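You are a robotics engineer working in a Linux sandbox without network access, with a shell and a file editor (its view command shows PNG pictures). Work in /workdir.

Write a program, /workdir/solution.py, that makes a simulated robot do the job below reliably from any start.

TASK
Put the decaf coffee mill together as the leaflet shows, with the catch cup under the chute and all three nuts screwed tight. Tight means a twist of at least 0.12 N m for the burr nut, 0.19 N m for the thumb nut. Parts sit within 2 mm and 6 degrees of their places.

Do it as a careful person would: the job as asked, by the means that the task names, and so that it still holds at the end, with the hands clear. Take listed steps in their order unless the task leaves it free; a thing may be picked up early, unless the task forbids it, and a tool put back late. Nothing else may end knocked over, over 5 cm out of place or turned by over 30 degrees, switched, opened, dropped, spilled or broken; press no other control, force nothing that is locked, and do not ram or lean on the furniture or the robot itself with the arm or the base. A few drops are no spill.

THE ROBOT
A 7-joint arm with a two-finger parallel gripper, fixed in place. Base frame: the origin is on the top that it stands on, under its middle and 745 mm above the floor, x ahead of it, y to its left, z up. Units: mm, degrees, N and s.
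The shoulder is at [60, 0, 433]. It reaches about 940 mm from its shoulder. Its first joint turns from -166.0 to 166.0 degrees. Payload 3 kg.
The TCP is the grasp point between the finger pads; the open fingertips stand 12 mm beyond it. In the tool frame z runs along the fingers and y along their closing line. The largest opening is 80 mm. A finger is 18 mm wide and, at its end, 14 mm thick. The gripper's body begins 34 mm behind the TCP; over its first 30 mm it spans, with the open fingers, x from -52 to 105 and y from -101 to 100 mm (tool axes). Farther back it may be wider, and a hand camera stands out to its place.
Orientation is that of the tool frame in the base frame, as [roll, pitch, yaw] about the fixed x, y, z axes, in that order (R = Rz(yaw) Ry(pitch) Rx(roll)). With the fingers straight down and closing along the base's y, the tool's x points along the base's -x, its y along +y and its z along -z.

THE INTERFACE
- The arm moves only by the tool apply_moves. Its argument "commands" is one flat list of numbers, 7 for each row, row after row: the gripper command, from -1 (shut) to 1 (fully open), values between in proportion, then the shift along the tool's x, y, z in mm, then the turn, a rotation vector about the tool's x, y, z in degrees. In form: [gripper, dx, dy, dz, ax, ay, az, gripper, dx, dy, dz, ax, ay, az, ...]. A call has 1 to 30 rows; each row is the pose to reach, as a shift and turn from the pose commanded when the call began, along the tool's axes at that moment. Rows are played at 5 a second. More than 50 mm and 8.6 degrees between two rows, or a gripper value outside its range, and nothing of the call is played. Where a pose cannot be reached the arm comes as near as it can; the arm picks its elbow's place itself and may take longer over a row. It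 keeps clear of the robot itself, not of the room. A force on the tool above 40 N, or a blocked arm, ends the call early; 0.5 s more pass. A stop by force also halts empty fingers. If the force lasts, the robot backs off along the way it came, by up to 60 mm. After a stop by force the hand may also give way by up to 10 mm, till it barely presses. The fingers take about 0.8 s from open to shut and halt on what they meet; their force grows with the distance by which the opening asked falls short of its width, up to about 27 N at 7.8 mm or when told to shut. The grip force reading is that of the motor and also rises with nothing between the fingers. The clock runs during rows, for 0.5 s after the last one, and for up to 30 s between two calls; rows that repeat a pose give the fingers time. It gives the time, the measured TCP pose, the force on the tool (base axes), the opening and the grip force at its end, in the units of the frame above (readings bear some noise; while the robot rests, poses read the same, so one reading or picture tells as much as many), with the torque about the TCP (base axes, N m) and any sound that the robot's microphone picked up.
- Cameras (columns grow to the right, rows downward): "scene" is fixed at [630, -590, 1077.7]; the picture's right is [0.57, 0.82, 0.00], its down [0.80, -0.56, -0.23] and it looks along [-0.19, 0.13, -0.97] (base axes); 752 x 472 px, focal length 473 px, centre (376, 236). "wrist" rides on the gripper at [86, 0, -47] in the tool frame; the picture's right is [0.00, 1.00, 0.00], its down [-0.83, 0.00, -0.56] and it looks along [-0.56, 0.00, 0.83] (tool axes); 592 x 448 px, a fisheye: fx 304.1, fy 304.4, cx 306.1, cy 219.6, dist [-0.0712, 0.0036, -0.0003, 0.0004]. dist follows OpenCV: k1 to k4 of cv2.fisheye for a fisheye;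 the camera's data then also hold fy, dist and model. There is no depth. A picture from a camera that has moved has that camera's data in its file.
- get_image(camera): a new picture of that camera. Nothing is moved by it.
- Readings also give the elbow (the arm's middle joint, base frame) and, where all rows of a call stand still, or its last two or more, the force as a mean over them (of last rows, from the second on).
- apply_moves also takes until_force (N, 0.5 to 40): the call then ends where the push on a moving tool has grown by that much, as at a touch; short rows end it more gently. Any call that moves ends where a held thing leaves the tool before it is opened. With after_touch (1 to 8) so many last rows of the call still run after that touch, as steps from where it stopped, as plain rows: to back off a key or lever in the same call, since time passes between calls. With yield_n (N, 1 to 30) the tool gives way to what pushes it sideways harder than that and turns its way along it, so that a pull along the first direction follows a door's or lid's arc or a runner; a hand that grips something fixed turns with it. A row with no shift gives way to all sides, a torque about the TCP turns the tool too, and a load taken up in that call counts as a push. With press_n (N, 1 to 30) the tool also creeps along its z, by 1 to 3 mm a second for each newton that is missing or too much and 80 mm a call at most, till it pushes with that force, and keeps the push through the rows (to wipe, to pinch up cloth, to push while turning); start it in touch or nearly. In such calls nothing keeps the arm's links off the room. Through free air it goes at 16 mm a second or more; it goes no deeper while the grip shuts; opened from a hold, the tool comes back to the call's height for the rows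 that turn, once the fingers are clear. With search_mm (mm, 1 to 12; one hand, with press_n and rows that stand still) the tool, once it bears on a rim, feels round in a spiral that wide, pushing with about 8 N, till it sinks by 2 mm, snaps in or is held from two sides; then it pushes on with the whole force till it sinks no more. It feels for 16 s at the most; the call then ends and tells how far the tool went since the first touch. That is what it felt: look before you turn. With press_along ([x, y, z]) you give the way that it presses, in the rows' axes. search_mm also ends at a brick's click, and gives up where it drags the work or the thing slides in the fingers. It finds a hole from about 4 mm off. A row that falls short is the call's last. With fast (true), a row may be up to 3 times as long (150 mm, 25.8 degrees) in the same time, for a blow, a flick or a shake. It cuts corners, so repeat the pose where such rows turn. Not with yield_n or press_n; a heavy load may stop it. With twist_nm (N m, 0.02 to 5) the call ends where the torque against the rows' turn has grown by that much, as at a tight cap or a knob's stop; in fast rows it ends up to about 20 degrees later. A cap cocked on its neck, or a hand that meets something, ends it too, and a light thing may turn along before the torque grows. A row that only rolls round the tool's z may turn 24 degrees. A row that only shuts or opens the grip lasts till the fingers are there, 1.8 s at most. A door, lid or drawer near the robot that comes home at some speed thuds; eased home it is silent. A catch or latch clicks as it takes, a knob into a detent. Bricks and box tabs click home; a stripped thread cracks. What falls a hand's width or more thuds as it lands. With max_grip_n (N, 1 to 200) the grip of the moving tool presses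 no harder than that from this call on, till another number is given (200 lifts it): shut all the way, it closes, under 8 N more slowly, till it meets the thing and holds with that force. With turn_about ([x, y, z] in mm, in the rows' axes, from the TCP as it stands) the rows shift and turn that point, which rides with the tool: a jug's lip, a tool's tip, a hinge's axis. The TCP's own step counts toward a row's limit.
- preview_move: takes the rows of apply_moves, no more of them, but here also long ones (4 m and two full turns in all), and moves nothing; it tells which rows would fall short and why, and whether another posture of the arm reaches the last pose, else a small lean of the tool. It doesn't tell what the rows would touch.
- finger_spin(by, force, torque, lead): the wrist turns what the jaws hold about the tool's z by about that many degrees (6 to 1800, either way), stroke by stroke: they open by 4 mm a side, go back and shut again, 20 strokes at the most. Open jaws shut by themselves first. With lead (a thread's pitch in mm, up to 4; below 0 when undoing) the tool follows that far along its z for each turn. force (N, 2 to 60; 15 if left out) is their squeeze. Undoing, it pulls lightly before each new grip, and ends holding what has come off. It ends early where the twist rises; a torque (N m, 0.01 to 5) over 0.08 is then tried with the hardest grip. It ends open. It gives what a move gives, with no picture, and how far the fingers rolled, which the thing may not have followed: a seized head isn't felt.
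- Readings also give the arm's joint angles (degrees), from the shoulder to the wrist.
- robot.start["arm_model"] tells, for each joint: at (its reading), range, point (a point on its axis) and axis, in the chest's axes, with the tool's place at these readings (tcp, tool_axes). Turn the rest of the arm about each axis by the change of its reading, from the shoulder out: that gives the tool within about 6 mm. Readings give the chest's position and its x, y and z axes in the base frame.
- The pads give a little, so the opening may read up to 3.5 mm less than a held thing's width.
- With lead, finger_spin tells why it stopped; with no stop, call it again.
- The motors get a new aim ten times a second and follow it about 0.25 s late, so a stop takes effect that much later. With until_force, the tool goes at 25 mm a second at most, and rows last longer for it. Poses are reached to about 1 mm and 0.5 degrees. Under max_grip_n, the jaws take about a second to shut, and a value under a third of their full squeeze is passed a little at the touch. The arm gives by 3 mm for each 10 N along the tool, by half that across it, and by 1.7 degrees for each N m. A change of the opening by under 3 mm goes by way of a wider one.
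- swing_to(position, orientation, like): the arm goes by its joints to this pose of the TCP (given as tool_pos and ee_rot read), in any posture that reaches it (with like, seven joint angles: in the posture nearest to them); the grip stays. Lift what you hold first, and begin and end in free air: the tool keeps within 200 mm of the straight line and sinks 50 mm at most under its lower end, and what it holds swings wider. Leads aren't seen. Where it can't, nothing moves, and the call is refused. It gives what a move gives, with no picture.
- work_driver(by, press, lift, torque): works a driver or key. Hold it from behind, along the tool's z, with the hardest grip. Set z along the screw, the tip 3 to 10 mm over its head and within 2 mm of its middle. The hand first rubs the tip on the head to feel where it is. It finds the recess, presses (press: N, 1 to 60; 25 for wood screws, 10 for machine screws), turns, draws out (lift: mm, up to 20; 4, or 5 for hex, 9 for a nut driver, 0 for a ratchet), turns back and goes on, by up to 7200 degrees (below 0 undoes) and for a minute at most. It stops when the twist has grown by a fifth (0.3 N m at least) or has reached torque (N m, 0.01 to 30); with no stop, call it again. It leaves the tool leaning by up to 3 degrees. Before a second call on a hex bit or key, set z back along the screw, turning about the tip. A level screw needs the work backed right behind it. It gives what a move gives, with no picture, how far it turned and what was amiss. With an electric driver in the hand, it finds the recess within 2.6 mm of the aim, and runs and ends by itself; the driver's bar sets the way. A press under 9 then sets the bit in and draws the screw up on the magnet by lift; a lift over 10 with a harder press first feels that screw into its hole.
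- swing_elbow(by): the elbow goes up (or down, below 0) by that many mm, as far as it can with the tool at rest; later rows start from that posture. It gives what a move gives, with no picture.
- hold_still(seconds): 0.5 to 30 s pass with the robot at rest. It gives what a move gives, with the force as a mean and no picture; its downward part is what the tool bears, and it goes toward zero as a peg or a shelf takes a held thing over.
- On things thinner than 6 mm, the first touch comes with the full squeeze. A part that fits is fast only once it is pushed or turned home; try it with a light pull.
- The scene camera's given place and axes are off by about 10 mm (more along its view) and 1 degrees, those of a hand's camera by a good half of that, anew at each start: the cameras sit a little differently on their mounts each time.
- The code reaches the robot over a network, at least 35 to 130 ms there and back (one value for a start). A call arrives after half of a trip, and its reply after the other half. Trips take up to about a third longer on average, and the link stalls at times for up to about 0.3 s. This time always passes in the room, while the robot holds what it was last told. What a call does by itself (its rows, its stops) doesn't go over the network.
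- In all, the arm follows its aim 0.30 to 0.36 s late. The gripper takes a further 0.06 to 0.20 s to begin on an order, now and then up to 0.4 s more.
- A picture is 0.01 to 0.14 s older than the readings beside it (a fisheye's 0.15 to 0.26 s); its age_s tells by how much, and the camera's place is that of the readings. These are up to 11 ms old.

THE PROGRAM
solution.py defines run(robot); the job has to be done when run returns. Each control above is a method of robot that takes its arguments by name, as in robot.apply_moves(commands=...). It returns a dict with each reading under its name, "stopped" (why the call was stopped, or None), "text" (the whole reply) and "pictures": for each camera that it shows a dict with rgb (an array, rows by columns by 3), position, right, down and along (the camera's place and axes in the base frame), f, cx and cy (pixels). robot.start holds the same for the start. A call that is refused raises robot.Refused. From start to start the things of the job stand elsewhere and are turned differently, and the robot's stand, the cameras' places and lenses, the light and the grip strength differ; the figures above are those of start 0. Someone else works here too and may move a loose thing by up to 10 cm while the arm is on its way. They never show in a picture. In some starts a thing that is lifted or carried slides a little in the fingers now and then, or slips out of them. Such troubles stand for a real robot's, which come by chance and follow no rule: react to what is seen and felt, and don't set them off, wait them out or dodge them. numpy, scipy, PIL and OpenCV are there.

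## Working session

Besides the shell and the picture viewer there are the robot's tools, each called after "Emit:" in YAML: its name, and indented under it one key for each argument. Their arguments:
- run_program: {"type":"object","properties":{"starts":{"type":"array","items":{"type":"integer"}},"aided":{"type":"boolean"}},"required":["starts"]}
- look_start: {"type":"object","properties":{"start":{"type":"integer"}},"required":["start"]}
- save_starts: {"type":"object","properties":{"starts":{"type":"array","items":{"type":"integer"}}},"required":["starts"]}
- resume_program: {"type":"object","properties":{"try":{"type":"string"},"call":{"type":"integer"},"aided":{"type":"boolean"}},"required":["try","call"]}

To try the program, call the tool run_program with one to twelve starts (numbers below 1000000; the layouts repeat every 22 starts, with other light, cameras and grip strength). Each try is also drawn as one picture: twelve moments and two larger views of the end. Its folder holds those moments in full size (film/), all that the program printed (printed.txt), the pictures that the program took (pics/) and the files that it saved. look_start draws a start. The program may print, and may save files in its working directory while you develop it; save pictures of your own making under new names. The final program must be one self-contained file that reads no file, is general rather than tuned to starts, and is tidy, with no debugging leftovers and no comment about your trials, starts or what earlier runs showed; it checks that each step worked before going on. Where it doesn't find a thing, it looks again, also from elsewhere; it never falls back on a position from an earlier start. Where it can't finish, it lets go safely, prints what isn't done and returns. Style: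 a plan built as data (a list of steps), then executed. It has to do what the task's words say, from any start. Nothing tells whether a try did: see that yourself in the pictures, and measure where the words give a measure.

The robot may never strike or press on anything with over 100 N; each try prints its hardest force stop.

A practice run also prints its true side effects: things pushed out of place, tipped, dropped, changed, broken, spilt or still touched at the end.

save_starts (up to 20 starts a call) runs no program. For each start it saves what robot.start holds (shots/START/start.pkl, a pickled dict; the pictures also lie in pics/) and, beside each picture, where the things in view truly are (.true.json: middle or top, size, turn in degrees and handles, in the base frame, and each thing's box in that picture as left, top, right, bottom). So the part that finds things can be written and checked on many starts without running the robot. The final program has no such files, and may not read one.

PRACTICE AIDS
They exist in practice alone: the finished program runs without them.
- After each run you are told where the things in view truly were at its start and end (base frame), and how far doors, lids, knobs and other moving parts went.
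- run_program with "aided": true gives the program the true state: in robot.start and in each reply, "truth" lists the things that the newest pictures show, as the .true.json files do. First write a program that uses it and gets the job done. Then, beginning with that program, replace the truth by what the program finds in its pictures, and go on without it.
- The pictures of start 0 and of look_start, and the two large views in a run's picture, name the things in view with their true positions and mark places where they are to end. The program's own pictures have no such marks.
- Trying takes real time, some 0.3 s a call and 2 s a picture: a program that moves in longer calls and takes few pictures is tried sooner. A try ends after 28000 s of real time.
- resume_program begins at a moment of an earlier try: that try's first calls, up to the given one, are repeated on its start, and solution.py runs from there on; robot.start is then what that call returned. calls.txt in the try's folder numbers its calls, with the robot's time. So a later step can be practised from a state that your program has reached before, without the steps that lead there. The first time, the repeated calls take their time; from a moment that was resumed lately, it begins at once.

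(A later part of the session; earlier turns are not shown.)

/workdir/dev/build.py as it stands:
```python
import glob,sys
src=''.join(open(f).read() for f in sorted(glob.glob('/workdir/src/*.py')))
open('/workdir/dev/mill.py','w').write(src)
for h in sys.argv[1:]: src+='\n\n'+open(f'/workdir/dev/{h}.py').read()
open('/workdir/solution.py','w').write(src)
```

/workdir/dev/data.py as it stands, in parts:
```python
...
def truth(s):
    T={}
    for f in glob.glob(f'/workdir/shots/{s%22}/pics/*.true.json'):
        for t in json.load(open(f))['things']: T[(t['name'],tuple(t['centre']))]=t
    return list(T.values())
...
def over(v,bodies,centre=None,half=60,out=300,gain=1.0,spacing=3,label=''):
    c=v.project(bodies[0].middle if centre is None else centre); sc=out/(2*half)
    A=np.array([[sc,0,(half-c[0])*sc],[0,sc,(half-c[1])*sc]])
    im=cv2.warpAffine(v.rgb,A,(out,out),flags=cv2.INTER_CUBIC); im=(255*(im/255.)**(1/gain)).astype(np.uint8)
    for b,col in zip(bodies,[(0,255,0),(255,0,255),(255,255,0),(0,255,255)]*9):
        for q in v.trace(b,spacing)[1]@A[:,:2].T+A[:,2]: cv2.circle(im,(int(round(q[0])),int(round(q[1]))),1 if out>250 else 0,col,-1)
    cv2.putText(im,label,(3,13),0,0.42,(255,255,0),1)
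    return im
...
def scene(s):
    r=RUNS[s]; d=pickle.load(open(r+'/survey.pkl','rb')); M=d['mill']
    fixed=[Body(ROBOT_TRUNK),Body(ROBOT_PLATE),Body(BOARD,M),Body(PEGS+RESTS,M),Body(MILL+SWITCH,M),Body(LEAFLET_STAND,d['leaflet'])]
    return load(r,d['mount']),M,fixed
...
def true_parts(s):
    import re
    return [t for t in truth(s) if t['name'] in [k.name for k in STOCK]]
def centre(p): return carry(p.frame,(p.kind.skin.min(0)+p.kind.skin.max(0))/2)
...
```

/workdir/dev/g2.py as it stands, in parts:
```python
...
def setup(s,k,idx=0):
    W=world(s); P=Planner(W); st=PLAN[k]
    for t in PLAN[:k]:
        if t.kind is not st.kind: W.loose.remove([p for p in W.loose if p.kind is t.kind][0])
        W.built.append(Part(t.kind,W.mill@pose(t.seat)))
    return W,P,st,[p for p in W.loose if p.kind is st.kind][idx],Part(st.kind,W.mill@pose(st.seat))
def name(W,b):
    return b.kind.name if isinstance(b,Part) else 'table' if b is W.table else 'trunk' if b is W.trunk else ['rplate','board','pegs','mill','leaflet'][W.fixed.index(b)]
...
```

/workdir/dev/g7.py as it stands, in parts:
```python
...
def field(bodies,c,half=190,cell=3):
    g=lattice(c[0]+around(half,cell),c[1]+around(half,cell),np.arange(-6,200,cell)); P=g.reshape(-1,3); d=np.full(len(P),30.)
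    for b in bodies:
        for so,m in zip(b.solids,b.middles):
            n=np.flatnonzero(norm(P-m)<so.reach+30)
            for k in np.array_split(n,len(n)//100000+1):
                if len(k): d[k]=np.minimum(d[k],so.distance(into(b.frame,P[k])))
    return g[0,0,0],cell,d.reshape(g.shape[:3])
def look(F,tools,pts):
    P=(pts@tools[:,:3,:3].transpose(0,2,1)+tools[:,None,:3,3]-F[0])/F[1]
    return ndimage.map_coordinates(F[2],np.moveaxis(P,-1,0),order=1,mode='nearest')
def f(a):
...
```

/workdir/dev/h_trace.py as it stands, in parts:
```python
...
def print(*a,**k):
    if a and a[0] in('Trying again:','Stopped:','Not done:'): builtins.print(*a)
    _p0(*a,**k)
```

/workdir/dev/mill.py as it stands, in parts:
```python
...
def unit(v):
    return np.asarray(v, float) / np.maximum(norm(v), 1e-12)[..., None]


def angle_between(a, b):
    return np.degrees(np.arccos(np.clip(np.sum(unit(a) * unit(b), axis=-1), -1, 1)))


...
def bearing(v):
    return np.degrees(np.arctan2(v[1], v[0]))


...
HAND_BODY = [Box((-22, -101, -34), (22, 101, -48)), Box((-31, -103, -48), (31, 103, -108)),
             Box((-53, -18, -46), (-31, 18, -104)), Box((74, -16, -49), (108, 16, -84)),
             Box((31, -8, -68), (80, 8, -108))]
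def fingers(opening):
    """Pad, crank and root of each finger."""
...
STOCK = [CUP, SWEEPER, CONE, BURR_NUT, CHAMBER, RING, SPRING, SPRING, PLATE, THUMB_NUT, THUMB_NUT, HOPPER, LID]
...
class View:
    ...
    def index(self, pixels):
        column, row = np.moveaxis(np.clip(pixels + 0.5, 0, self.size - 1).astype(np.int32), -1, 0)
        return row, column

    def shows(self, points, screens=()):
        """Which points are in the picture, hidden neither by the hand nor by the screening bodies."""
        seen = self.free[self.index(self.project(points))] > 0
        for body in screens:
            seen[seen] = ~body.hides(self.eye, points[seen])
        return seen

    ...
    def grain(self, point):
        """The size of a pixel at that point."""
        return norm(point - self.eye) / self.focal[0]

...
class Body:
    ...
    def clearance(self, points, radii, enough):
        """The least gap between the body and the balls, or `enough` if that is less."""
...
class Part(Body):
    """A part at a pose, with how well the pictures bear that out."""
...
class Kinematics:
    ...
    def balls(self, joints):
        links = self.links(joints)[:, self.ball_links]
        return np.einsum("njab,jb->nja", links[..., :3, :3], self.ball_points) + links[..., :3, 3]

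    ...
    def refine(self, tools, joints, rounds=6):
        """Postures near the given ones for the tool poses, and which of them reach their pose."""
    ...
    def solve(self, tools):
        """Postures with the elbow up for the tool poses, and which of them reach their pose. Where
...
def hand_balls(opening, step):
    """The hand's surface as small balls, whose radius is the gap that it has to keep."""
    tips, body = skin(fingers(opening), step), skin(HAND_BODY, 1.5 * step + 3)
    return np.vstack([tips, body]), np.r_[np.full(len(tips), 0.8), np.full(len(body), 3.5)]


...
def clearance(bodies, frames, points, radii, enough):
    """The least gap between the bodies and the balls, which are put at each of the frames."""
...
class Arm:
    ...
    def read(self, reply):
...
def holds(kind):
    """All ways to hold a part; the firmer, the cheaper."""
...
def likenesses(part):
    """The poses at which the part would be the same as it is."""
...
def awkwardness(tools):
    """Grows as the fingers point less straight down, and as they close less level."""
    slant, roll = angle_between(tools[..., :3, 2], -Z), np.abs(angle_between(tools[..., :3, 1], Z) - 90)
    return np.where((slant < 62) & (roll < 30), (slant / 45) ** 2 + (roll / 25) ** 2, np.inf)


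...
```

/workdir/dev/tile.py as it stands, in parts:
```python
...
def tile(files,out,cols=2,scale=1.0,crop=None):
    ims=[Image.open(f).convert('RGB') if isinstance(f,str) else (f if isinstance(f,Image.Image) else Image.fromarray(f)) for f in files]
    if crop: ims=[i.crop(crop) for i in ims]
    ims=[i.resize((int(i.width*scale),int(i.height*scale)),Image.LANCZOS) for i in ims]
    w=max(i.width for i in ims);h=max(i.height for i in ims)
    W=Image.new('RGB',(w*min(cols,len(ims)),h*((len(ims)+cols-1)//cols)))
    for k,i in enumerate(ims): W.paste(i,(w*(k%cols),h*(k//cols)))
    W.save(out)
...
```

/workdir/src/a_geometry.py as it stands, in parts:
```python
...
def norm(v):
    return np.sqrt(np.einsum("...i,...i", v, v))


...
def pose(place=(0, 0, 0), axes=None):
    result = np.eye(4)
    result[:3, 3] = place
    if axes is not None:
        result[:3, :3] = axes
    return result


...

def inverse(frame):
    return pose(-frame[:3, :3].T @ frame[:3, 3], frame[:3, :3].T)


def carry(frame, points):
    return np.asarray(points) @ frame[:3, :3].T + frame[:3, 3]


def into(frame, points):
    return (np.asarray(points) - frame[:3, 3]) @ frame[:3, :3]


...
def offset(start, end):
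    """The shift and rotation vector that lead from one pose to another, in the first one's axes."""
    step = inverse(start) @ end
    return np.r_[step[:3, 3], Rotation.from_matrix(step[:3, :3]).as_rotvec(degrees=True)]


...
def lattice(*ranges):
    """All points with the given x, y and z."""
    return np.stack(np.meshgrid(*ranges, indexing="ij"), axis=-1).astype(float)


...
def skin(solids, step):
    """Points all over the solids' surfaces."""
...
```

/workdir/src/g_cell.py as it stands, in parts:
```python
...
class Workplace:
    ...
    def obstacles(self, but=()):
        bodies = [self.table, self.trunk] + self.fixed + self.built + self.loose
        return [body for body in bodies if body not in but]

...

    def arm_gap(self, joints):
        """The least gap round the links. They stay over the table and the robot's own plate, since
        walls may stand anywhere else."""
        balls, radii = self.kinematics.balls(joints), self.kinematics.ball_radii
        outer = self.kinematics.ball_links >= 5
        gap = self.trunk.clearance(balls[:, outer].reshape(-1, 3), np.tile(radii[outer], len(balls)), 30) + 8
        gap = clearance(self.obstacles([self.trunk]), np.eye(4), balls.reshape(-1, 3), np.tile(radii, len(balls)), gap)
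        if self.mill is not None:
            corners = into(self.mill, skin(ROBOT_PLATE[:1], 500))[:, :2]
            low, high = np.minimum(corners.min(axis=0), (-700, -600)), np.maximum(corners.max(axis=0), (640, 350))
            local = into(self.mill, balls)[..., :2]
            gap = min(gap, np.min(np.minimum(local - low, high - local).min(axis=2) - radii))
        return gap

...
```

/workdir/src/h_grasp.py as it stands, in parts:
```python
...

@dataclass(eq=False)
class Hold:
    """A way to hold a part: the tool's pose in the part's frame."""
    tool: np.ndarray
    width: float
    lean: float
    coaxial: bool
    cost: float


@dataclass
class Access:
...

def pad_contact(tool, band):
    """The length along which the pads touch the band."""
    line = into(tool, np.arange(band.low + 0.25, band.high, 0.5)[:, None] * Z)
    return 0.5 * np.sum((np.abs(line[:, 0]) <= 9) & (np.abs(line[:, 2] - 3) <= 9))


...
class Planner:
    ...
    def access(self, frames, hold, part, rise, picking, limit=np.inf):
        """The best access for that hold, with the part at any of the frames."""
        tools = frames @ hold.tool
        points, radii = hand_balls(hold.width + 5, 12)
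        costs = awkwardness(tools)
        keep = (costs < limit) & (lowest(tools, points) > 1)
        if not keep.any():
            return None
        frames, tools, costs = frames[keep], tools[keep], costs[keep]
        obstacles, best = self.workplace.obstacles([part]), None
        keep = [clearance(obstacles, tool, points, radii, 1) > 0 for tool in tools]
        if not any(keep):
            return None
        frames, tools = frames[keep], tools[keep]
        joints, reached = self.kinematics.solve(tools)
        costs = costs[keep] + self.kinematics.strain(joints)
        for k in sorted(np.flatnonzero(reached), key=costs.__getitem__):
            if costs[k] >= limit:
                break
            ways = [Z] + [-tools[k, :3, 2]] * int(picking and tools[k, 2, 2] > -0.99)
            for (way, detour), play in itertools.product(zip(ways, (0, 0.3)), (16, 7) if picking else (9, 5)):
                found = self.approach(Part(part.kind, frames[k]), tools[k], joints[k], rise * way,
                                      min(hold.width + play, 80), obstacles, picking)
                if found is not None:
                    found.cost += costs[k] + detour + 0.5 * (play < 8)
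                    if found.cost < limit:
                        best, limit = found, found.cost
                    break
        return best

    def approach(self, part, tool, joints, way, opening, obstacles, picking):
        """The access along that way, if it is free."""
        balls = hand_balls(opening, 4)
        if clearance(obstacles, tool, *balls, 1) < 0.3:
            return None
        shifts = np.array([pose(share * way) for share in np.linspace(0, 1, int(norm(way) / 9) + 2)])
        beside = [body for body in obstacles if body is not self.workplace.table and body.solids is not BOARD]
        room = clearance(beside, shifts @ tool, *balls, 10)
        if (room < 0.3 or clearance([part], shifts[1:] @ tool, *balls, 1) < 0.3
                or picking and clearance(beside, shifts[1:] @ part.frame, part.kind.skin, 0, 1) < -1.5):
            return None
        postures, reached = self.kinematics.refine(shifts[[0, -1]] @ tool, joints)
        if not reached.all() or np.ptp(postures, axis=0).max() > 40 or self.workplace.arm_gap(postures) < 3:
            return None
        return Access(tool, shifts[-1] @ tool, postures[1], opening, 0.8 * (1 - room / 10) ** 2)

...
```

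```bash
cd /workdir/dev; cat > g8.py <<'EOF'
from g7 import *
s,k,i=eval(sys.argv[1]); W,P,st,part,seat=setup(s,k,i); obs=W.obstacles([part]); F=field(obs,part.middle)
fr=likenesses(part); hs=[h for h in holds(st.kind) if awkwardness(fr@h.tool).min()<np.inf]
base=np.array([f@h.tool for h in hs for f in fr]); base=base[awkwardness(base)<np.inf]; w=hs[0].width; rng=np.random.default_rng(0); res=[]
for o in (w+5,w+13,w+25):
    N=60000; T=base[rng.integers(len(base),size=N)]; u=rng.uniform(-1,1,(4,N))
    Rm=(Rotation.from_rotvec(u[0][:,None]*8*Z,degrees=True)*Rotation.from_rotvec(u[1][:,None]*16*unit(np.cross(T[:,:3,1],Z)),degrees=True)).as_matrix()
    T[:,:3,3]-=part.middle; T[:,:3]=Rm@T[:,:3]; T[:,:3,3]+=part.middle+np.sign(u[2])[:,None]*(o-w-5)/2*T[:,:3,1]*(1,1,0)+u[3][:,None]*Z
    for stp in (60,8):
        pts,rad=hand_balls(o,stp); D=np.vstack([look(F,t,pts)-rad for t in np.array_split(T,20) if len(t)]); c=D[:,rad>1].min(1); keep=(c>-6)&(D[:,rad<1].min(1)>-0.3); T,c=T[keep],c[keep]
    res+=[(x,t,o) for x,t in zip(c,T)]
res.sort(key=lambda r:-r[0]); res=res[:1500]; q,ok=W.kinematics.solve([r[1] for r in res]); K=W.kinematics
G=np.array([W.arm_gap(x) if y else -99 for x,y in zip(q,ok)]); c=np.array([r[0] for r in res]); print(len(res),ok.sum())
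for j in list(range(3))+list(np.argsort(-np.minimum(G,c))[:6]):
    x,t,o=res[j]; B=K.balls(q[j])[0]
    worst=min((b.clearance(B[n:n+1],K.ball_radii[n:n+1].astype(float),99),name(W,b),n) for b in obs for n in range(len(B)) if b is not W.trunk or K.ball_links[n]>=5)
    hw=min((clearance([b],t,*hand_balls(o,6),20),name(W,b)) for b in obs if b is not W.table and b is not W.fixed[1])
    print(f'hand {x:.1f} {hw[1]} o {o:.0f} slant {angle_between(t[:3,2],-Z):.0f} from {bearing(-t[:3,2]):.0f} roll {angle_between(t[:3,1],Z)-90:.0f} arm {G[j]:.0f} {worst[1:]}',q[j].round())
EOF
python3 g8.py 8,9,0 | sed 's/  */ /g'; python3 g8.py 0,9,1 | sed 's/  */ /g'
```

```text
19 19
hand -1.1 mill o 31 slant 45 from 20 roll 7 arm -34 ('bridge plate', 12) [ 17. 41. -2. 160. -5. 24. 11.]
hand -2.2 mill o 51 slant 46 from 13 roll -9 arm -39 ('bridge plate', 12) [ 14. 41. 0. 160. 1. 25. -13.]
hand -3.0 mill o 31 slant 45 from 14 roll -3 arm -44 ('bridge plate', 12) [ 13. 41. -1. 160. -2. 24. -4.]
hand -4.5 pegs o 39 slant 46 from 32 roll 8 arm -17 ('bridge plate', 12) [ 25. 42. -5. 161. -13. 23. 14.]
hand -5.6 trunk o 39 slant 40 from 28 roll 5 arm -20 ('bridge plate', 12) [ 24. 41. -6. 163. -11. 16. 9.]
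hand -5.6 pegs o 31 slant 45 from 28 roll 5 arm -22 ('bridge plate', 12) [ 22. 42. -4. 160. -10. 23. 9.]
hand -3.5 leaflet o 51 slant 45 from 18 roll -2 arm -30 ('bridge plate', 12) [ 17. 42. -1. 160. -1. 23. -3.]
hand -3.8 mill o 51 slant 45 from 28 roll 5 arm -30 ('bridge plate', 12) [ 21. 42. -5. 160. -13. 23. 9.]
hand -5.7 mill o 39 slant 45 from 25 roll -0 arm -31 ('bridge plate', 12) [ 20. 42. -4. 160. -10. 23. 1.]
80 76
hand 0.5 leaflet o 31 slant 10 from 60 roll 10 arm -17 ('burr chamber', 14) [-65. 44. -6. 151. 10. -21. -49.]
hand 0.4 mill o 51 slant 2 from 120 roll -2 arm 23 ('leaflet', 14) [-80. 42. 1. 149. -1. -13. 71.]
hand -2.0 mill o 39 slant 11 from 129 roll -11 arm 17 ('leaflet', 14) [-88. 45. 4. 151. -8. -25. 64.]
hand 0.4 mill o 51 slant 2 from 120 roll -2 arm 23 ('leaflet', 14) [-80. 42. 1. 149. -1. -13. 71.]
hand -2.0 mill o 39 slant 11 from 129 roll -11 arm 17 ('leaflet', 14) [-88. 45. 4. 151. -8. -25. 64.]
hand -2.4 mill o 51 slant 11 from -173 roll -6 arm 9 ('leaflet', 14) [-102. 43. 15. 150. -9. -10. 61.]
hand -2.8 mill o 39 slant 10 from 121 roll -10 arm 21 ('leaflet', 14) [-83. 45. 2. 152. -5. -25. 72.]
hand -3.0 mill o 31 slant 13 from 123 roll -13 arm 20 ('leaflet', 14) [-85. 46. 3. 151. -7. -28. 70.]
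hand -3.0 mill o 31 slant 10 from 160 roll -8 arm 20 ('leaflet', 14) [-94. 43. 9. 150. -11. -16. 63.]
```

```bash
cd /workdir/dev; python3 - <<'EOF'
s=open('g8.py').read()
s=s.replace("for o in (w+5,w+13,w+25):\n    N=60000;","for o in (w+3,)*6:\n    N=100000; mv=np.c_[rng.uniform(-15,25,N),rng.uniform(-10,25,N),np.zeros(N)];").replace("+u[3][:,None]*Z","+u[3][:,None]*Z+mv").replace("T,c=T[keep],c[keep]","T,c,mv=T[keep],c[keep],mv[keep]").replace("(x,t,o) for x,t in zip(c,T)","(x,t,o,m) for x,t,m in zip(c,T,mv)").replace("x,t,o=res[j]","x,t,o,m=res[j]").replace("q[j].round())","q[j].round(),m.round())").replace("(o-w-5)/2","0")
open('g9.py','w').write(s)
EOF
time python3 g9.py 8,9,0 | sed 's/  */ /g'; ls ../runs/*start8/pics | wc -l; ls -d ../runs/*start8
```

```text
27 27
hand -1.0 mill o 29 slant 45 from 23 roll 1 arm -35 ('bridge plate', 12) [ 18. 41. -3. 161. -9. 23. 2.] [ 4. -5. 0.]
hand -1.3 pegs o 29 slant 45 from 17 roll 1 arm -33 ('bridge plate', 12) [ 16. 41. -1. 160. -2. 23. 2.] [-7. 6. 0.]
hand -2.4 mill o 29 slant 41 from 32 roll 8 arm -20 ('bridge plate', 12) [ 25. 40. -7. 163. -15. 17. 14.] [12. -7. 0.]
hand -4.1 rplate o 29 slant 45 from 24 roll 3 arm -13 ('bridge plate', 12) [ 22. 41. -1. 161. -3. 23. 5.] [-5. 15. 0.]
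hand -5.9 pegs o 29 slant 45 from 28 roll 6 arm -13 ('bridge plate', 12) [ 24. 42. -4. 161. -9. 22. 10.] [-13. -0. 0.]
hand -3.5 trunk o 29 slant 40 from 29 roll 6 arm -16 ('bridge plate', 12) [ 24. 40. -5. 164. -11. 17. 10.] [ 2. -1. 0.]
hand -2.4 mill o 29 slant 41 from 32 roll 8 arm -20 ('bridge plate', 12) [ 25. 40. -7. 163. -15. 17. 14.] [12. -7. 0.]
hand -4.2 trunk o 29 slant 46 from 29 roll 10 arm -20 ('bridge plate', 12) [ 22. 42. -5. 161. -12. 23. 17.] [ -8. -10. 0.]
hand -5.3 rplate o 29 slant 40 from 28 roll 2 arm -24 ('bridge plate', 12) [ 23. 42. -6. 163. -11. 16. 4.] [ 2. -7. 0.]
44
../runs/007_start8
real	0m8.133s
user	0m7.802s
sys	0m0.324s
```

```bash
cd /workdir/dev; python3 - <<'EOF'
from g2 import *
vs,M,fixed=scene(8); W,P,st,part,seat=setup(8,9,0)
c=[v for v in vs if v.shows(part.middle[None],fixed)[0]]; c.sort(key=lambda v:v.grain(part.middle))
ims=[over(v,[part,fixed[5],fixed[1]],half=110,out=450,spacing=8,gain=1.3) for v in c[:3]]
Image.fromarray(np.hstack(ims)).save('/workdir/v/a.png'); print(len(c))
EOF
```

```text
11
```

View /workdir/v/a.png

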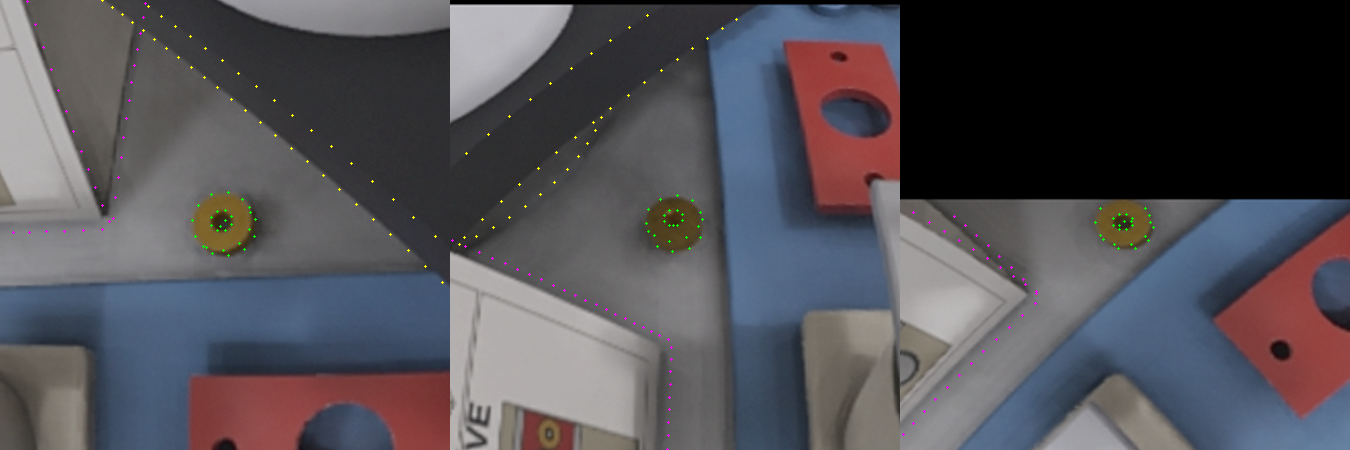

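```bash
cd /workdir; python3 - <<'EOF'
p='src/h_grasp.py'; s=open(p).read()
a=s.index("@dataclass\nclass Access:"); b=s.index("def pad_contact")
s=s[:a]+'''@dataclass
class Access:
    """How the hand gets to a part: its poses from the grip outward, and the posture at the last."""
    way: np.ndarray
    joints: np.ndarray
    opening: float
    held: np.ndarray         # the part's pose in the shut hand
    cost: float


'''+s[b:]
s=s.replace("return Access(tool, shifts[-1] @ tool, postures[1], opening, 0.8 * (1 - room / 10) ** 2)",
 "return Access(shifts @ tool, postures[1], opening, inverse(tool) @ part.frame, 0.8 * (1 - room / 10) ** 2)")
s=s.replace("found = self.approach(Part(part.kind, frames[k]), tools[k], joints[k], rise * way,","found = self.approach(part if picking else Part(part.kind, frames[k]), tools[k], joints[k], rise * way,")
s=s.replace("""        if (room < 0.3 or clearance([part], shifts[1:] @ tool, *balls, 1) < 0.3
""","""        if (room < 0.3 or clearance(beside, shifts[-1] @ tool, *balls, 10) < 4 * picking
                or clearance([part], shifts[1:] @ tool, *balls, 1) < 0.3
""")
s+='''

class Nook:
    """Searches for a way to take a part out of a tight spot. The hand may come askew and off centre:
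    the fingers push the part into their hold as they shut."""

    CELL, FAR, LEAST = 3, 30, -1
    PLAY = np.array([45, 15, 3, 26, 1])      # of the hand's skew, roll and lean, and its shifts aside and up

    def __init__(self, workplace, part, obstacles):
        self.workplace, self.part, self.obstacles = workplace, part, obstacles
        self.random = np.random.default_rng(int(norm(workplace.arm.joints) * 100))
        self.corner = part.middle * (1, 1, 0) - (240, 240, 6)
        self.distances = np.full((161, 161, 113), self.FAR, np.float32)
        for body in obstacles:
            for solid in body.solids:
                self.enter(body, solid)
        frames = likenesses(part)
        self.holds, tools = zip(*[(hold, tool) for hold in holds(part.kind)
                                  for tool in (frames @ hold.tool)[awkwardness(frames @ hold.tool) < np.inf]])
        self.tools, self.costs = np.array(tools), np.array([hold.cost for hold in self.holds])

    def enter(self, body, solid):
        """Enters a solid in the grid of distances."""
        cells = (carry(body.frame, skin([solid], solid.reach / 4)) - self.corner) / self.CELL
        low, high = np.clip([cells.min(axis=0) - 11, cells.max(axis=0) + 12], 0, self.distances.shape).astype(int)
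        for row in range(low[0], high[0]) if np.all(high > low) else ():
            slab = self.distances[row, low[1]:high[1], low[2]:high[2]]
            points = self.corner + self.CELL * lattice([row], *map(np.arange, low[1:], high[1:])).reshape(-1, 3)
            np.minimum(slab, solid.distance(into(body.frame, points)).reshape(slab.shape), out=slab)

    def distance(self, frames, points):
        cells = (points @ frames[:, :3, :3].transpose(0, 2, 1) + frames[:, None, :3, 3] - self.corner) / self.CELL
        return ndimage.map_coordinates(self.distances, np.moveaxis(cells, -1, 0), order=1, mode="nearest").min(axis=1)

    def hand_gaps(self, tools, openings, step):
        """How much room the hand has to spare at each pose. The fingers need little."""
        finger = skin(fingers(0)[:3], max(step / 2, 4)) + np.reshape(openings, (-1, 1, 1)) / 2 * Y
        tips = self.distance(tools, np.concatenate([finger, finger * (1, -1, 1)], axis=1))
        return np.minimum(self.distance(tools, skin(HAND_BODY, step)) - 3.5, np.minimum(5 * tips - 5, tips + 8))

    def arm_gaps(self, joints, reached):
        return np.array([self.workplace.arm_gap(posture, self.obstacles) + self.LEAST if good else -self.FAR
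                         for posture, good in zip(joints, reached)])

    def grips(self, picks, play):
        """For holds with some play: the tool's poses, the openings and where the part is pushed to."""
        tools, (skew, roll, lean, aside, up) = self.tools[picks], (play * self.PLAY).T[..., None]
        pads, closing = tools[:, :3, 3] + 6 * tools[:, :3, 2], tools[:, :3, 1]
        push = motions(skew * Z, pads, 0) @ motions(0 * pads, pads, aside * closing * (1, 1, 0))
        tools = push @ motions(roll * np.cross(closing, Z) + lean * closing, pads, up * Z) @ tools
        local = (carry(self.part.frame, self.part.kind.hull) - tools[:, None, :3, 3]) @ tools[:, :3, :3]
        openings = 5 + 2 * np.max(np.abs(local[..., 1]) * (np.abs(local[..., 0]) < 13) * (local[..., 2] < 16), axis=1)
        return tools, np.maximum(openings, [self.holds[k].width + 5 for k in picks]), push @ self.part.frame

    def rate(self, picks, play, step):
        tools, openings, pushed = self.grips(picks, play)
        return np.min([self.hand_gaps(tools, openings, step), np.where(openings > 80, 78 - openings, 8),
                       self.hand_gaps(tools, [self.holds[k].width for k in picks], 60) + 3,
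                       10 * self.distance(pose(1.5 * Z) @ pushed, self.part.kind.hull) + 8], axis=0)

    def best_grips(self):
        """Breeds holds with play toward the most room, and returns the best of them."""
        picks = self.random.integers(len(self.tools), size=60000)
        play = self.random.uniform(-1, 1, (len(picks), 5)) * self.random.choice((0.2, 1), (len(picks), 5))
        price = np.array([2 if self.part.kind.keyed or 20 < self.part.tilt < 160 else 0, 3, 0, 2.5, 0])
        for spread in (0.3, 0.2, 0.15, 0.1, 0.06, 0):
            for step, count in ((50, 1500), (12, 200), (3, 200)):
                batches = np.array_split(np.arange(len(picks)), 20)
                gaps = np.concatenate([self.rate(picks[batch], play[batch], step) for batch in batches])
                keep = self.fittest(picks, gaps - 3 * self.costs[picks] - np.abs(play) @ price, gaps, count)
                picks, play, gaps = picks[keep], play[keep], gaps[keep]
            gaps = np.minimum(gaps, self.arm_gaps(*self.workplace.kinematics.solve(self.grips(picks, play)[0])))
            keep = self.fittest(picks, gaps - 3 * self.costs[picks] - np.abs(play) @ price, gaps, 40)
            if not spread:
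                return [(picks[[k]], play[[k]], gaps[k]) for k in keep if gaps[k] > self.LEAST]
            picks, play = np.tile(picks[keep], 60), np.tile(play[keep], (60, 1))
            play[len(keep):] += self.random.normal(0, spread, play[len(keep):].shape) * (0.4, 1, 2, 0.6, 2)
            play = np.clip(play, -1, 1)

    @staticmethod
    def fittest(picks, merits, gaps, count):
        merits = merits + 4 * np.minimum(gaps - 1, 0)
        return np.argsort(-merits)[:count]

    def way_out(self, tool, opening, held):
        """Small steps from the tool's pose out into free air, and the posture there."""
        kinematics, way = self.workplace.kinematics, [tool]
        joints = kinematics.solve(tool)[0][0]
        while len(way) < 30:
            shifts, turns = self.random.normal(size=(2, 300, 3))
            shifts[:, 2] = np.abs(shifts[:, 2]) + 0.5
            if clearance([self.part], way[-1], *hand_balls(opening, 4), 9) < 8:
                shifts, turns = shifts - np.outer(shifts @ tool[:3, 1], tool[:3, 1]), turns[:, :1] * tool[:3, 1]
            tools = motions(1.2 * turns, way[-1][:3, 3], 7 * unit(shifts)) @ way[-1]
            merits = 2 * unit(shifts)[:, 2] - 0.3 * norm(turns)
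            load = 5 * self.distance(tools @ held, self.part.kind.hull)
            keep = np.argsort(-merits - np.minimum(self.hand_gaps(tools, opening, 12), load))[:40]
            postures, reached = kinematics.refine(tools[keep], joints)
            gaps = np.min([self.hand_gaps(tools[keep], opening, 3), load[keep], self.arm_gaps(postures, reached)], axis=0)
            best = np.argmax(gaps + merits[keep])
            if gaps[best] < self.LEAST:
                break
            way, joints = way + [tools[keep[best]]], postures[best]
            if gaps[best] > 20 and len(way) > 6:
                return np.array(way), joints
        return None

    def access(self):
        """A hold with its access, or None."""
        for picks, play, gap in self.best_grips()[::4]:
            (tool,), (opening,), _ = self.grips(picks, play)
            held = inverse(self.tools[picks[0]]) @ self.part.frame
            out = self.way_out(tool, opening, held)
            if out is not None:
                return self.holds[picks[0]], Access(*out, opening, held, -gap)
        return None
'''
open(p,'w').write(s)
p='src/a_geometry.py'; s=open(p).read()
s=s.replace('''def inverse(frame):''','''def motions(turns, pivots, shifts):
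    """Many motions at once: each a turn (a rotation vector in degrees) about a pivot, then a shift."""
    rotation = Rotation.from_rotvec(turns, degrees=True)
    result = np.tile(np.eye(4), (len(turns), 1, 1))
    result[:, :3, :3], result[:, :3, 3] = rotation.as_matrix(), pivots + shifts - rotation.apply(pivots)
    return result


def inverse(frame):''')
open(p,'w').write(s)
p='src/g_cell.py'; s=open(p).read()
s=s.replace("def arm_gap(self, joints):","def arm_gap(self, joints, obstacles=None):")
s=s.replace("        gap = clearance(self.obstacles([self.trunk]), np.eye(4),","        obstacles = [body for body in obstacles or self.obstacles() if body is not self.trunk]\n        gap = clearance(obstacles, np.eye(4),")
open(p,'w').write(s)
EOF
python3 dev/build.py; cd dev; cat > n1.py <<'EOF'
from g6 import *
from multiprocessing import Pool
def f(a):
    s,k,i,early=a[:4]; W,P,st,part,seat=setup(s,k,i); t=time.process_time(); W.arm.joints=W.arm.joints+(a[4] if len(a)>4 else 0)
    if early&1: W.built=[]
    obs=W.obstacles(W.loose if early&2 else [part]); N=Nook(W,part,obs); t1=time.process_time(); G=N.best_grips(); t2=time.process_time(); N.best_grips=lambda:G
    r=N.access(); o=f'{a} {st.kind.name} n={len(G)} {t1-t:.0f}+{t2-t1:.0f}+{time.process_time()-t2:.0f}s '
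    if G: o+=f'gap {G[0][2]:.1f} play {(G[0][1][0]*N.PLAY).round()} '
    if r:
        h,A=r; o+=f'| lean {h.lean} hc {h.cost:.1f} gap {-A.cost:.1f} o {A.opening:.0f} steps {len(A.way)} out {offset(A.way[0],A.way[-1]).round()} j5 {A.joints[4]:.0f} exact {clearance(obs,A.way,*hand_balls(A.opening,1.5),9):.1f} part {clearance([part],A.way,*hand_balls(A.opening,3),9):.1f}'
    print(o,flush=True)
if __name__=='__main__':
    with Pool(2) as p: p.map(f,eval(sys.argv[1]),1)
EOF
time python3 n1.py "[(8,8,0,1),(8,9,0,1),(8,9,0,3),(18,6,1,1),(18,6,1,3),(18,9,0,1),(15,9,0,1),(0,9,1,1),(7,8,0,0),(7,9,1,0)]" | sed 's/  */ /g'
```

```text
(8, 9, 0, 1) thumb nut n=0 2+5+0s 
(8, 8, 0, 1) bridge plate n=40 2+7+1s gap 8.0 play [27. 0. 2. 0. 0.] | lean -15 hc 1.1 gap 8.0 o 77 steps 10 out [-11. -30. -36. -1. -3. -4.] j5 -39 exact 3.9 part 0.9
(8, 9, 0, 3) thumb nut n=0 1+5+0s 
(18, 6, 1, 1) spring n=0 1+5+0s 
(18, 6, 1, 3) spring n=40 1+5+0s gap 0.8 play [45. 8. -3. 21. 1.] | lean -40 hc 2.0 gap 0.8 o 44 steps 7 out [ 9. 5. -39. 0. 0. -3.] j5 42 exact 0.5 part -1.7
(18, 9, 0, 1) thumb nut n=40 2+5+1s gap 6.3 play [ -4. 2. -1. -12. -0.] | lean -5 hc 1.0 gap 6.3 o 55 steps 9 out [ 3. -3. -52. -5. 4. 4.] j5 141 exact 1.5 part 1.7
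(15, 9, 0, 1) thumb nut n=40 1+5+1s gap 8.0 play [13. 8. 1. -2. 1.] | lean 45 hc 1.7 gap 8.0 o 32 steps 7 out [ 4. -3. -36. 3. -2. -2.] j5 62 exact 1.4 part 1.7
(0, 9, 1, 1) thumb nut n=40 0+5+3s gap 1.3 play [ -0. 0. -3. -12. -0.] | lean 5 hc 2.4 gap 2.1 o 61 steps 13 out [-10. -28. -67. -9. -14. -6.] j5 15 exact -0.5 part 1.6
(7, 8, 0, 0) bridge plate n=40 2+7+1s gap 8.0 play [-18. 0. 2. 0. -1.] | lean 25 hc 1.2 gap 8.0 o 73 steps 7 out [ 14. 1. -39. -2. -4. -2.] j5 -105 exact 5.6 part 2.6
(7, 9, 1, 0) thumb nut n=40 1+5+1s gap 7.2 play [-14. -1. 3. 3. 1.] | lean 20 hc 1.7 gap 7.2 o 37 steps 8 out [ 9. 8. -44. 4. -5. 2.] j5 -25 exact 2.3 part 1.7
real	0m39.833s
user	1m14.913s
sys	0m0.729s
```

```bash
cd /workdir/dev; python3 - <<'EOF'
from g2 import *
vs,M,fixed=scene(18); W,P,st,part,seat=setup(18,6,1)
c=[v for v in vs if v.shows(part.middle[None],fixed)[0]]; c.sort(key=lambda v:v.grain(part.middle))
ims=[over(v,[part,fixed[0],fixed[1]],half=h,out=450,spacing=8,gain=1.3) for v,h in zip(c[:3],(60,130,130))]
Image.fromarray(np.hstack(ims)).save('/workdir/v/a.png'); print(len(c),[t for t in truth(18) if t['name']=='spring'])
EOF
```

```text
6 [{'name': 'spring', 'centre': [210.0, 461.0, 35.0], 'size': [15.0, 14.0, 46.0], 'yaw': 97.0, 'tilt': 0, 'foot_top_z': [12.0, 58.0], 'box': [451, 243, 461, 266]}, {'name': 'spring', 'centre': [-100.0, 265.0, 7.0], 'size': [15.0, 14.0, 46.0], 'yaw': 95.0, 'tilt': 90, 'foot_top_z': [-2.0, 16.0], 'box': [417, 151, 428, 163]}]
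```

View /workdir/v/a.png

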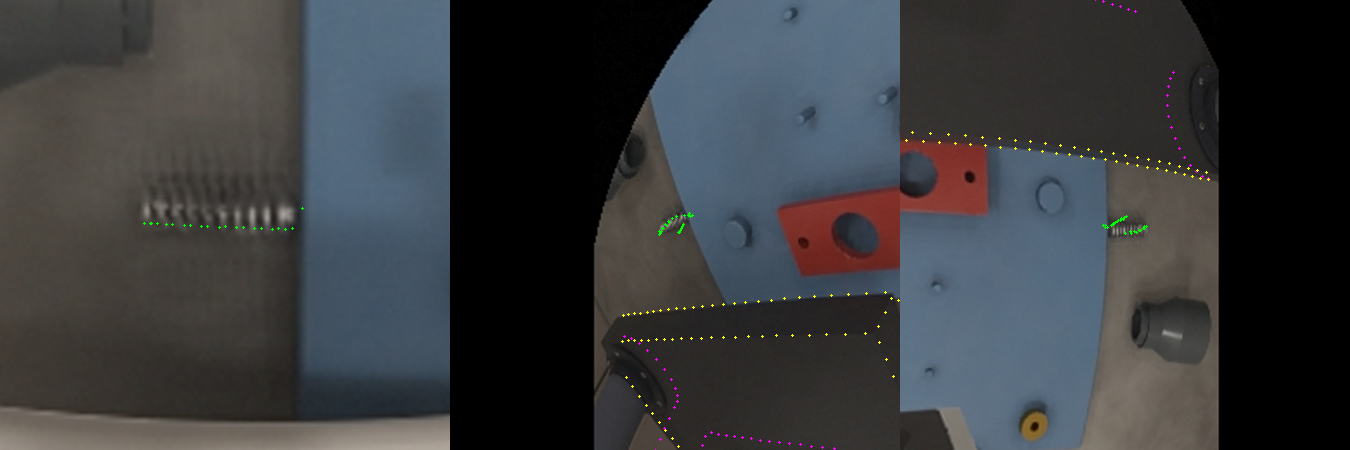

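```bash
cd /workdir/dev; python3 - <<'EOF'
from g2 import *
G=pickle.load(open('/workdir/v/gt.pkl','rb')); G=[list(g) for g in G]
for g in G:
    p=Part(STOCK[g[1]],g[2]); T=[t for t in true_parts(g[0]) if t['name']==p.kind.name]
    if T:
        t=min(T,key=lambda t:norm(t['centre']-centre(p))); d=t['centre']-centre(p)
        if 2.5<norm(d)<12: print(g[0],p.kind.name,d,p.tilt,t['tilt']); g[2]=pose(d)@g[2]
pickle.dump(G,open('/workdir/v/gt.pkl','wb'))
W,P,st,part,seat=setup(8,9,0); W.built=[]; obs=W.obstacles(W.loose); N=Nook(W,part,obs); N.LEAST=-30; K=W.kinematics
N.arm_gaps=lambda J,R:np.array([W.arm_gap(q,obs)-1 if g else -30 for q,g in zip(J,R)])
for rep in range(3):
  for picks,play,gap in N.best_grips()[:1]:
    (t,),(o,),_=N.grips(picks,play); q=K.solve(t)[0][0]; B=K.balls(q)[0]
    worst=sorted((round(b.clearance(B[n:n+1],K.ball_radii[n:n+1].astype(float),99)),name(W,b),n) for b in obs for n in range(len(B)) if b is not W.trunk or K.ball_links[n]>=5)[:3]
    hw=sorted((round(clearance([b],t,skin([so],3),3.5,20)),name(W,b),i) for b in obs for i,so in enumerate(HAND_BODY))[:4]
    print(f'{gap:.1f}',(play*N.PLAY).round(),hw,worst,f'slant {angle_between(t[:3,2],-Z):.0f} from {bearing(-t[:3,2]):.0f}',q.round())
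EOF
python3 n1.py "[(18,6,1,1),(18,6,1,3)]" | sed 's/  */ /g'
```

```text
18 spring [-2.79  3.   -4.64] 88.77136785593885 90
-6.1 [[26. -9. -3.  4.  1.]] [(-6, 'pegs', 0), (-6, 'pegs', 1), (-6, 'rplate', 1), (-4, 'mill', 1)] [(-1, 'mill', 13), (8, 'mill', 12), (9, 'mill', 14)] slant 43 from 36 [ 30.  41.  -6. 162. -14.  20.  16.]
-6.1 [[41. -8. -3.  4.  1.]] [(-7, 'pegs', 0), (-6, 'pegs', 1), (-6, 'rplate', 1), (-4, 'mill', 1)] [(-3, 'mill', 13), (5, 'mill', 12), (8, 'mill', 14)] slant 43 from 35 [ 29.  41.  -6. 162. -13.  19.  15.]
-5.8 [[-37.  -8.   1.   9.   1.]] [(-6, 'pegs', 0), (-5, 'rplate', 1), (-3, 'pegs', 1), (-3, 'trunk', 3)] [(-5, 'mill', 13), (-1, 'mill', 12), (2, 'mill', 14)] slant 42 from 32 [ 27.  40.  -5. 163. -10.  18.  14.]
(18, 6, 1, 1) spring n=0 1+5+0s 
(18, 6, 1, 3) spring n=0 1+5+0s 
```

```bash
cd /workdir; for s in 9 14 2; do sed -n '/catch cup into/,/sweeper/p' runs/017_start$s/log.txt | sed 's/  */ /g; s/\[ /[/g; s/Tz=[^ ]*//' | grep -B7 -m1 " check" | cut -c1-150; python3 -c "
import pickle,numpy as np
d=pickle.load(open('runs/017_start$s/states.pkl','rb'))[0]; print('target',(d['mill']@[0,-72.2,0,1])[:2].round(2))"; done; grep -h " check" runs/017_start*/log.txt | sed 's/  */ /g; s/\[ /[/g' | awk '{print}' | cut -c7-120 | sed 's/\] z/] /; s/\[[-0-9. ]*\] tilt/ t/; s/TRUE.*//' | paste - - | head -20
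```

```text
 [38.9] swing p=[533.84 -45.6 169.66] e=[0. -1.1 -0.3] tilt=10.1 w=51.3 F=[0. -0.7 -0.6]  dq=0 q=[-12 20 7 135 -15 34 -202] 
 [41.0] swing p=[489.94 -40.2 102.96] e=[-0.1 0.2 -0.5] tilt=10.1 w=51.3 F=[-0.5 -0.7 0. ]  dq=1 q=[-10 27 4 141 -21 22 -196] 
 look_in_hand (0s): moved [0. -0.1 0.1] turned [0. 0. 0.] catch cup [489.8 -40.7 78.1] tilt 0.2 sc 0.75 pic6 TRUE d=[0.2 -0.3 -0.1] tilt 0
 [44.0] apply p=[489.46 -40.74 88.6 ] e=[0.1 0.1 -0.2] tilt=10.1 w=51.3 F=[0.6 0.6 -0.3]  {'until_force': 5} 
 [45.6] apply p=[489.66 -40.94 82.4 ] e=[0.3 -0.1 3.6] tilt=10.1 w=51.3 F=[-0.2 -0.6 0.1]  {'until_force': 5} stopped in row 5: TOUCH
 [47.1] apply p=[489.66 -40.94 82.3 ] e=[0. 0. -0.1] tilt=10.1 w=61.4 F=[0.4 1.2 -0.5]  {'max_grip_n': 200} 
 [48.5] apply p=[488.86 -41.04 103.7 ] e=[-0.8 -0.1 0.2] tilt=10.1 w=61.4 F=[-0.6 -1. -0.1]  
 check [-0.4 -0.1 -0.2] z 27.3 catch cup [489.2 -40.8 58.3] tilt 0.2 sc 0.89 pic7 TRUE d=[-0.2 -0.2 -0.3] tilt 0
target [489.58 -40.66]
 [42.1] swing p=[293.88 -500.39 264.63] e=[-0.2 -0.1 -0.2] tilt=15.6 w=51.4 F=[-0.1 0.4 -1.2]  dq=3 q=[-74 13 10 131 -31 33 -201] 
 [43.6] swing p=[268.48 -425.69 103.13] e=[-0.2 -0. -0.3] tilt=14.9 w=51.4 F=[-0.2 0.1 -0.7]  dq=1 q=[-70 31 7 131 -29 32 -202] 
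 look_in_hand (0s): moved [0. -0. 0.1] turned [-0. -0. -0.] catch cup [267.2 -424.6 79.1] tilt 0.1 sc 0.84 pic6 TRUE d=[-0.2 -0.4 -0.1] tilt 0
 [46.6] apply p=[268.98 -426.14 88.51] e=[0.1 0.3 0.4] tilt=14.9 w=51.4 F=[-0.1 -1.1 -0.7]  {'until_force': 5} 
 [48.2] apply p=[268.58 -426.24 81.91] e=[-0.3 0.2 3.8] tilt=14.9 w=51.4 F=[0.4 0. 0.5]  {'until_force': 5} stopped in row 5: TOUCH
 [49.8] apply p=[268.58 -426.24 81.81] e=[0. 0. -0.1] tilt=14.9 w=60.7 F=[-0.3 0.3 0.2]  {'max_grip_n': 200} 
 [51.2] apply p=[268.98 -426.14 103.71] e=[0.4 0.1 0.3] tilt=14.9 w=60.7 F=[-0.1 -0.1 0.1]  
 check [0. -0.4 -0.2] z 26.8 catch cup [268. -425.9 57.8] tilt 0.3 sc 0.92 pic7 TRUE d=[0. -0.1 0.2] tilt 0
target [ 267.95 -425.47]
 [37.8] swing p=[460.67 28.09 160.79] e=[-0.4 0.2 0.3] tilt=5.7 w=50.7 F=[-0.1 0.1 -1.1]  dq=2 q=[-4 13 4 155 -32 9 -194] 
 [38.9] swing p=[419.47 29.79 107.89] e=[0.2 0.4 0.4] tilt=5.0 w=50.7 F=[-0.2 0.1 -1.2]  dq=3 q=[-4 21 3 155 -34 9 -192] 
 look_in_hand (0s): moved [0.2 -0. 3.9] turned [0. 0.2 0. ] catch cup [418.1 28.1 74.9] tilt 0.3 sc 1.01 pic6 TRUE d=[-0.1 0.9 -0.9] tilt 0
 [41.6] apply p=[419.16 29.19 96.95] e=[-0.8 -1.2 0.1] tilt=4.9 w=50.7 F=[0. 0.3 -1.3]  {'until_force': 5} 
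 [43.5] apply p=[420.16 31.09 91.15] e=[0.2 0.7 4.3] tilt=4.9 w=50.7 F=[0.3 -0.7 1.2]  {'until_force': 5} stopped in row 6: TOUCH
 [44.8] apply p=[419.46 29.99 90.95] e=[-0.7 -1.1 -0.2] tilt=4.9 w=60.7 F=[0.9 0.9 0.2]  {'max_grip_n': 200} 
 [45.9] apply p=[419.76 30.89 106.15] e=[-0.4 -0.2 -1.3] tilt=4.9 w=60.7 F=[0. 1. 0.7]  
 check [-0.6 0.4 -0.2] z 27.3 catch cup [418.5 29.6 58.3] tilt 0.2 sc 0.93 pic7 TRUE d=[-0.5 0.4 -0.3] tilt 0
target [419.1   29.23]
 [0. -0.4 -0.2]  26.8 catch cup  t 0.3 sc 0.92 pic7 	 [-0. -0.1 0.4]  125.4 sweeper wheel  t 0.2 sc 0.88 pic14 
 [-0.1 -0. -0.1]  141.9 cone burr  t 0.1 sc 0.73 pic21 	 [-0.1 -0.1 0. ]  162.2 burr nut  t 0.1 sc 1.16 pic28 
 [-0. -0.4 -0.5]  120.0 burr chamber  t 0.1 sc 0.95 pic35 	 [0. 0.1 0. ]  144.0 ring burr  t 0.2 sc 0.89 pic42 
 [-0.1 0. 0.1]  120.6 spring  t 0.1 sc 1.16 pic49 	 [-0.6 0.4 -0.2]  27.3 catch cup  t 0.2 sc 0.93 pic7 
 [-0.1 -0.2 -0.3]  125.7 sweeper wheel  t 0.1 sc 0.85 pic14 	 [-0.2 -0.3 0. ]  142.5 cone burr  t 0.0 sc 0.70 pic21 
 [-0.2 0.1 -0.1]  162.6 burr nut  t 0.1 sc 1.08 pic40 	 [-0.5 -0.1 -0.3]  119.7 burr chamber  t 0.0 sc 0.83 pic47 
 [0. -0.2 0. ]  143.5 ring burr  t 0.0 sc 1.06 pic54 	 [-0.1 -0.1 0. ]  122.0 spring  t 0.0 sc 0.97 pic61 
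 [0. -0.2 0.7]  121.2 spring  t 0.1 sc 1.24 pic64 	 [0. 0. 0.5]  119.5 spring  t 0.0 sc 1.04 pic71 
 [0.2 -0.5 -0.5]  166.0 bridge plate  t 0.2 sc 1.03 pic84 	 [0. 0.2 -0.4]  173.6 thumb nut  t 0.1 sc 0.99 pic91 
 [-0.1 -0. -0.3]  173.7 thumb nut  t 0.1 sc 0.92 pic116 	 [0. -0.1 0.4]  166.7 hopper  t 0.2 sc 1.13 pic123 
 [0.1 0.2 0.1]  238.8 hopper lid  t 0.1 sc 0.89 pic130 	 [-0.4 -0.1 -0.2]  27.3 catch cup  t 0.2 sc 0.89 pic7 
 [0.2 -0. 0.4]  127.4 sweeper wheel  t 0.1 sc 0.90 pic14 	 [0. -0.1 -0.2]  142.8 cone burr  t 0.1 sc 0.72 pic21 
 [0. -0. -0.3]  162.4 burr nut  t 0.1 sc 1.13 pic28 	 [-0.1 0.2 -0.3]  119.7 burr chamber  t 0.1 sc 0.94 pic35 
 [0.3 -0.2 -1. ]  144.0 ring burr  t 0.6 sc 1.07 pic42 	 [-0. -0. -0.2]  119.3 spring  t 0.1 sc 1.13 pic49 
 [-0.1 -0.1 0.1]  120.1 spring  t 0.1 sc 1.26 pic56 	 [-0.7 -0.3 0.8]  165.8 bridge plate  t 0.1 sc 1.02 pic63 
 [-0.1 -0.3 0.2]  173.2 thumb nut  t 0.1 sc 1.05 pic76 	 [0.1 -0. -0.4]  173.6 thumb nut  t 0.2 sc 0.95 pic89 
 [0.2 -0.6 -0.8]  166.5 hopper  t 0.3 sc 1.12 pic96 	 [-0.2 -0.4 -0.2]  239.0 hopper lid  t 0.3 sc 0.86 pic103 
```

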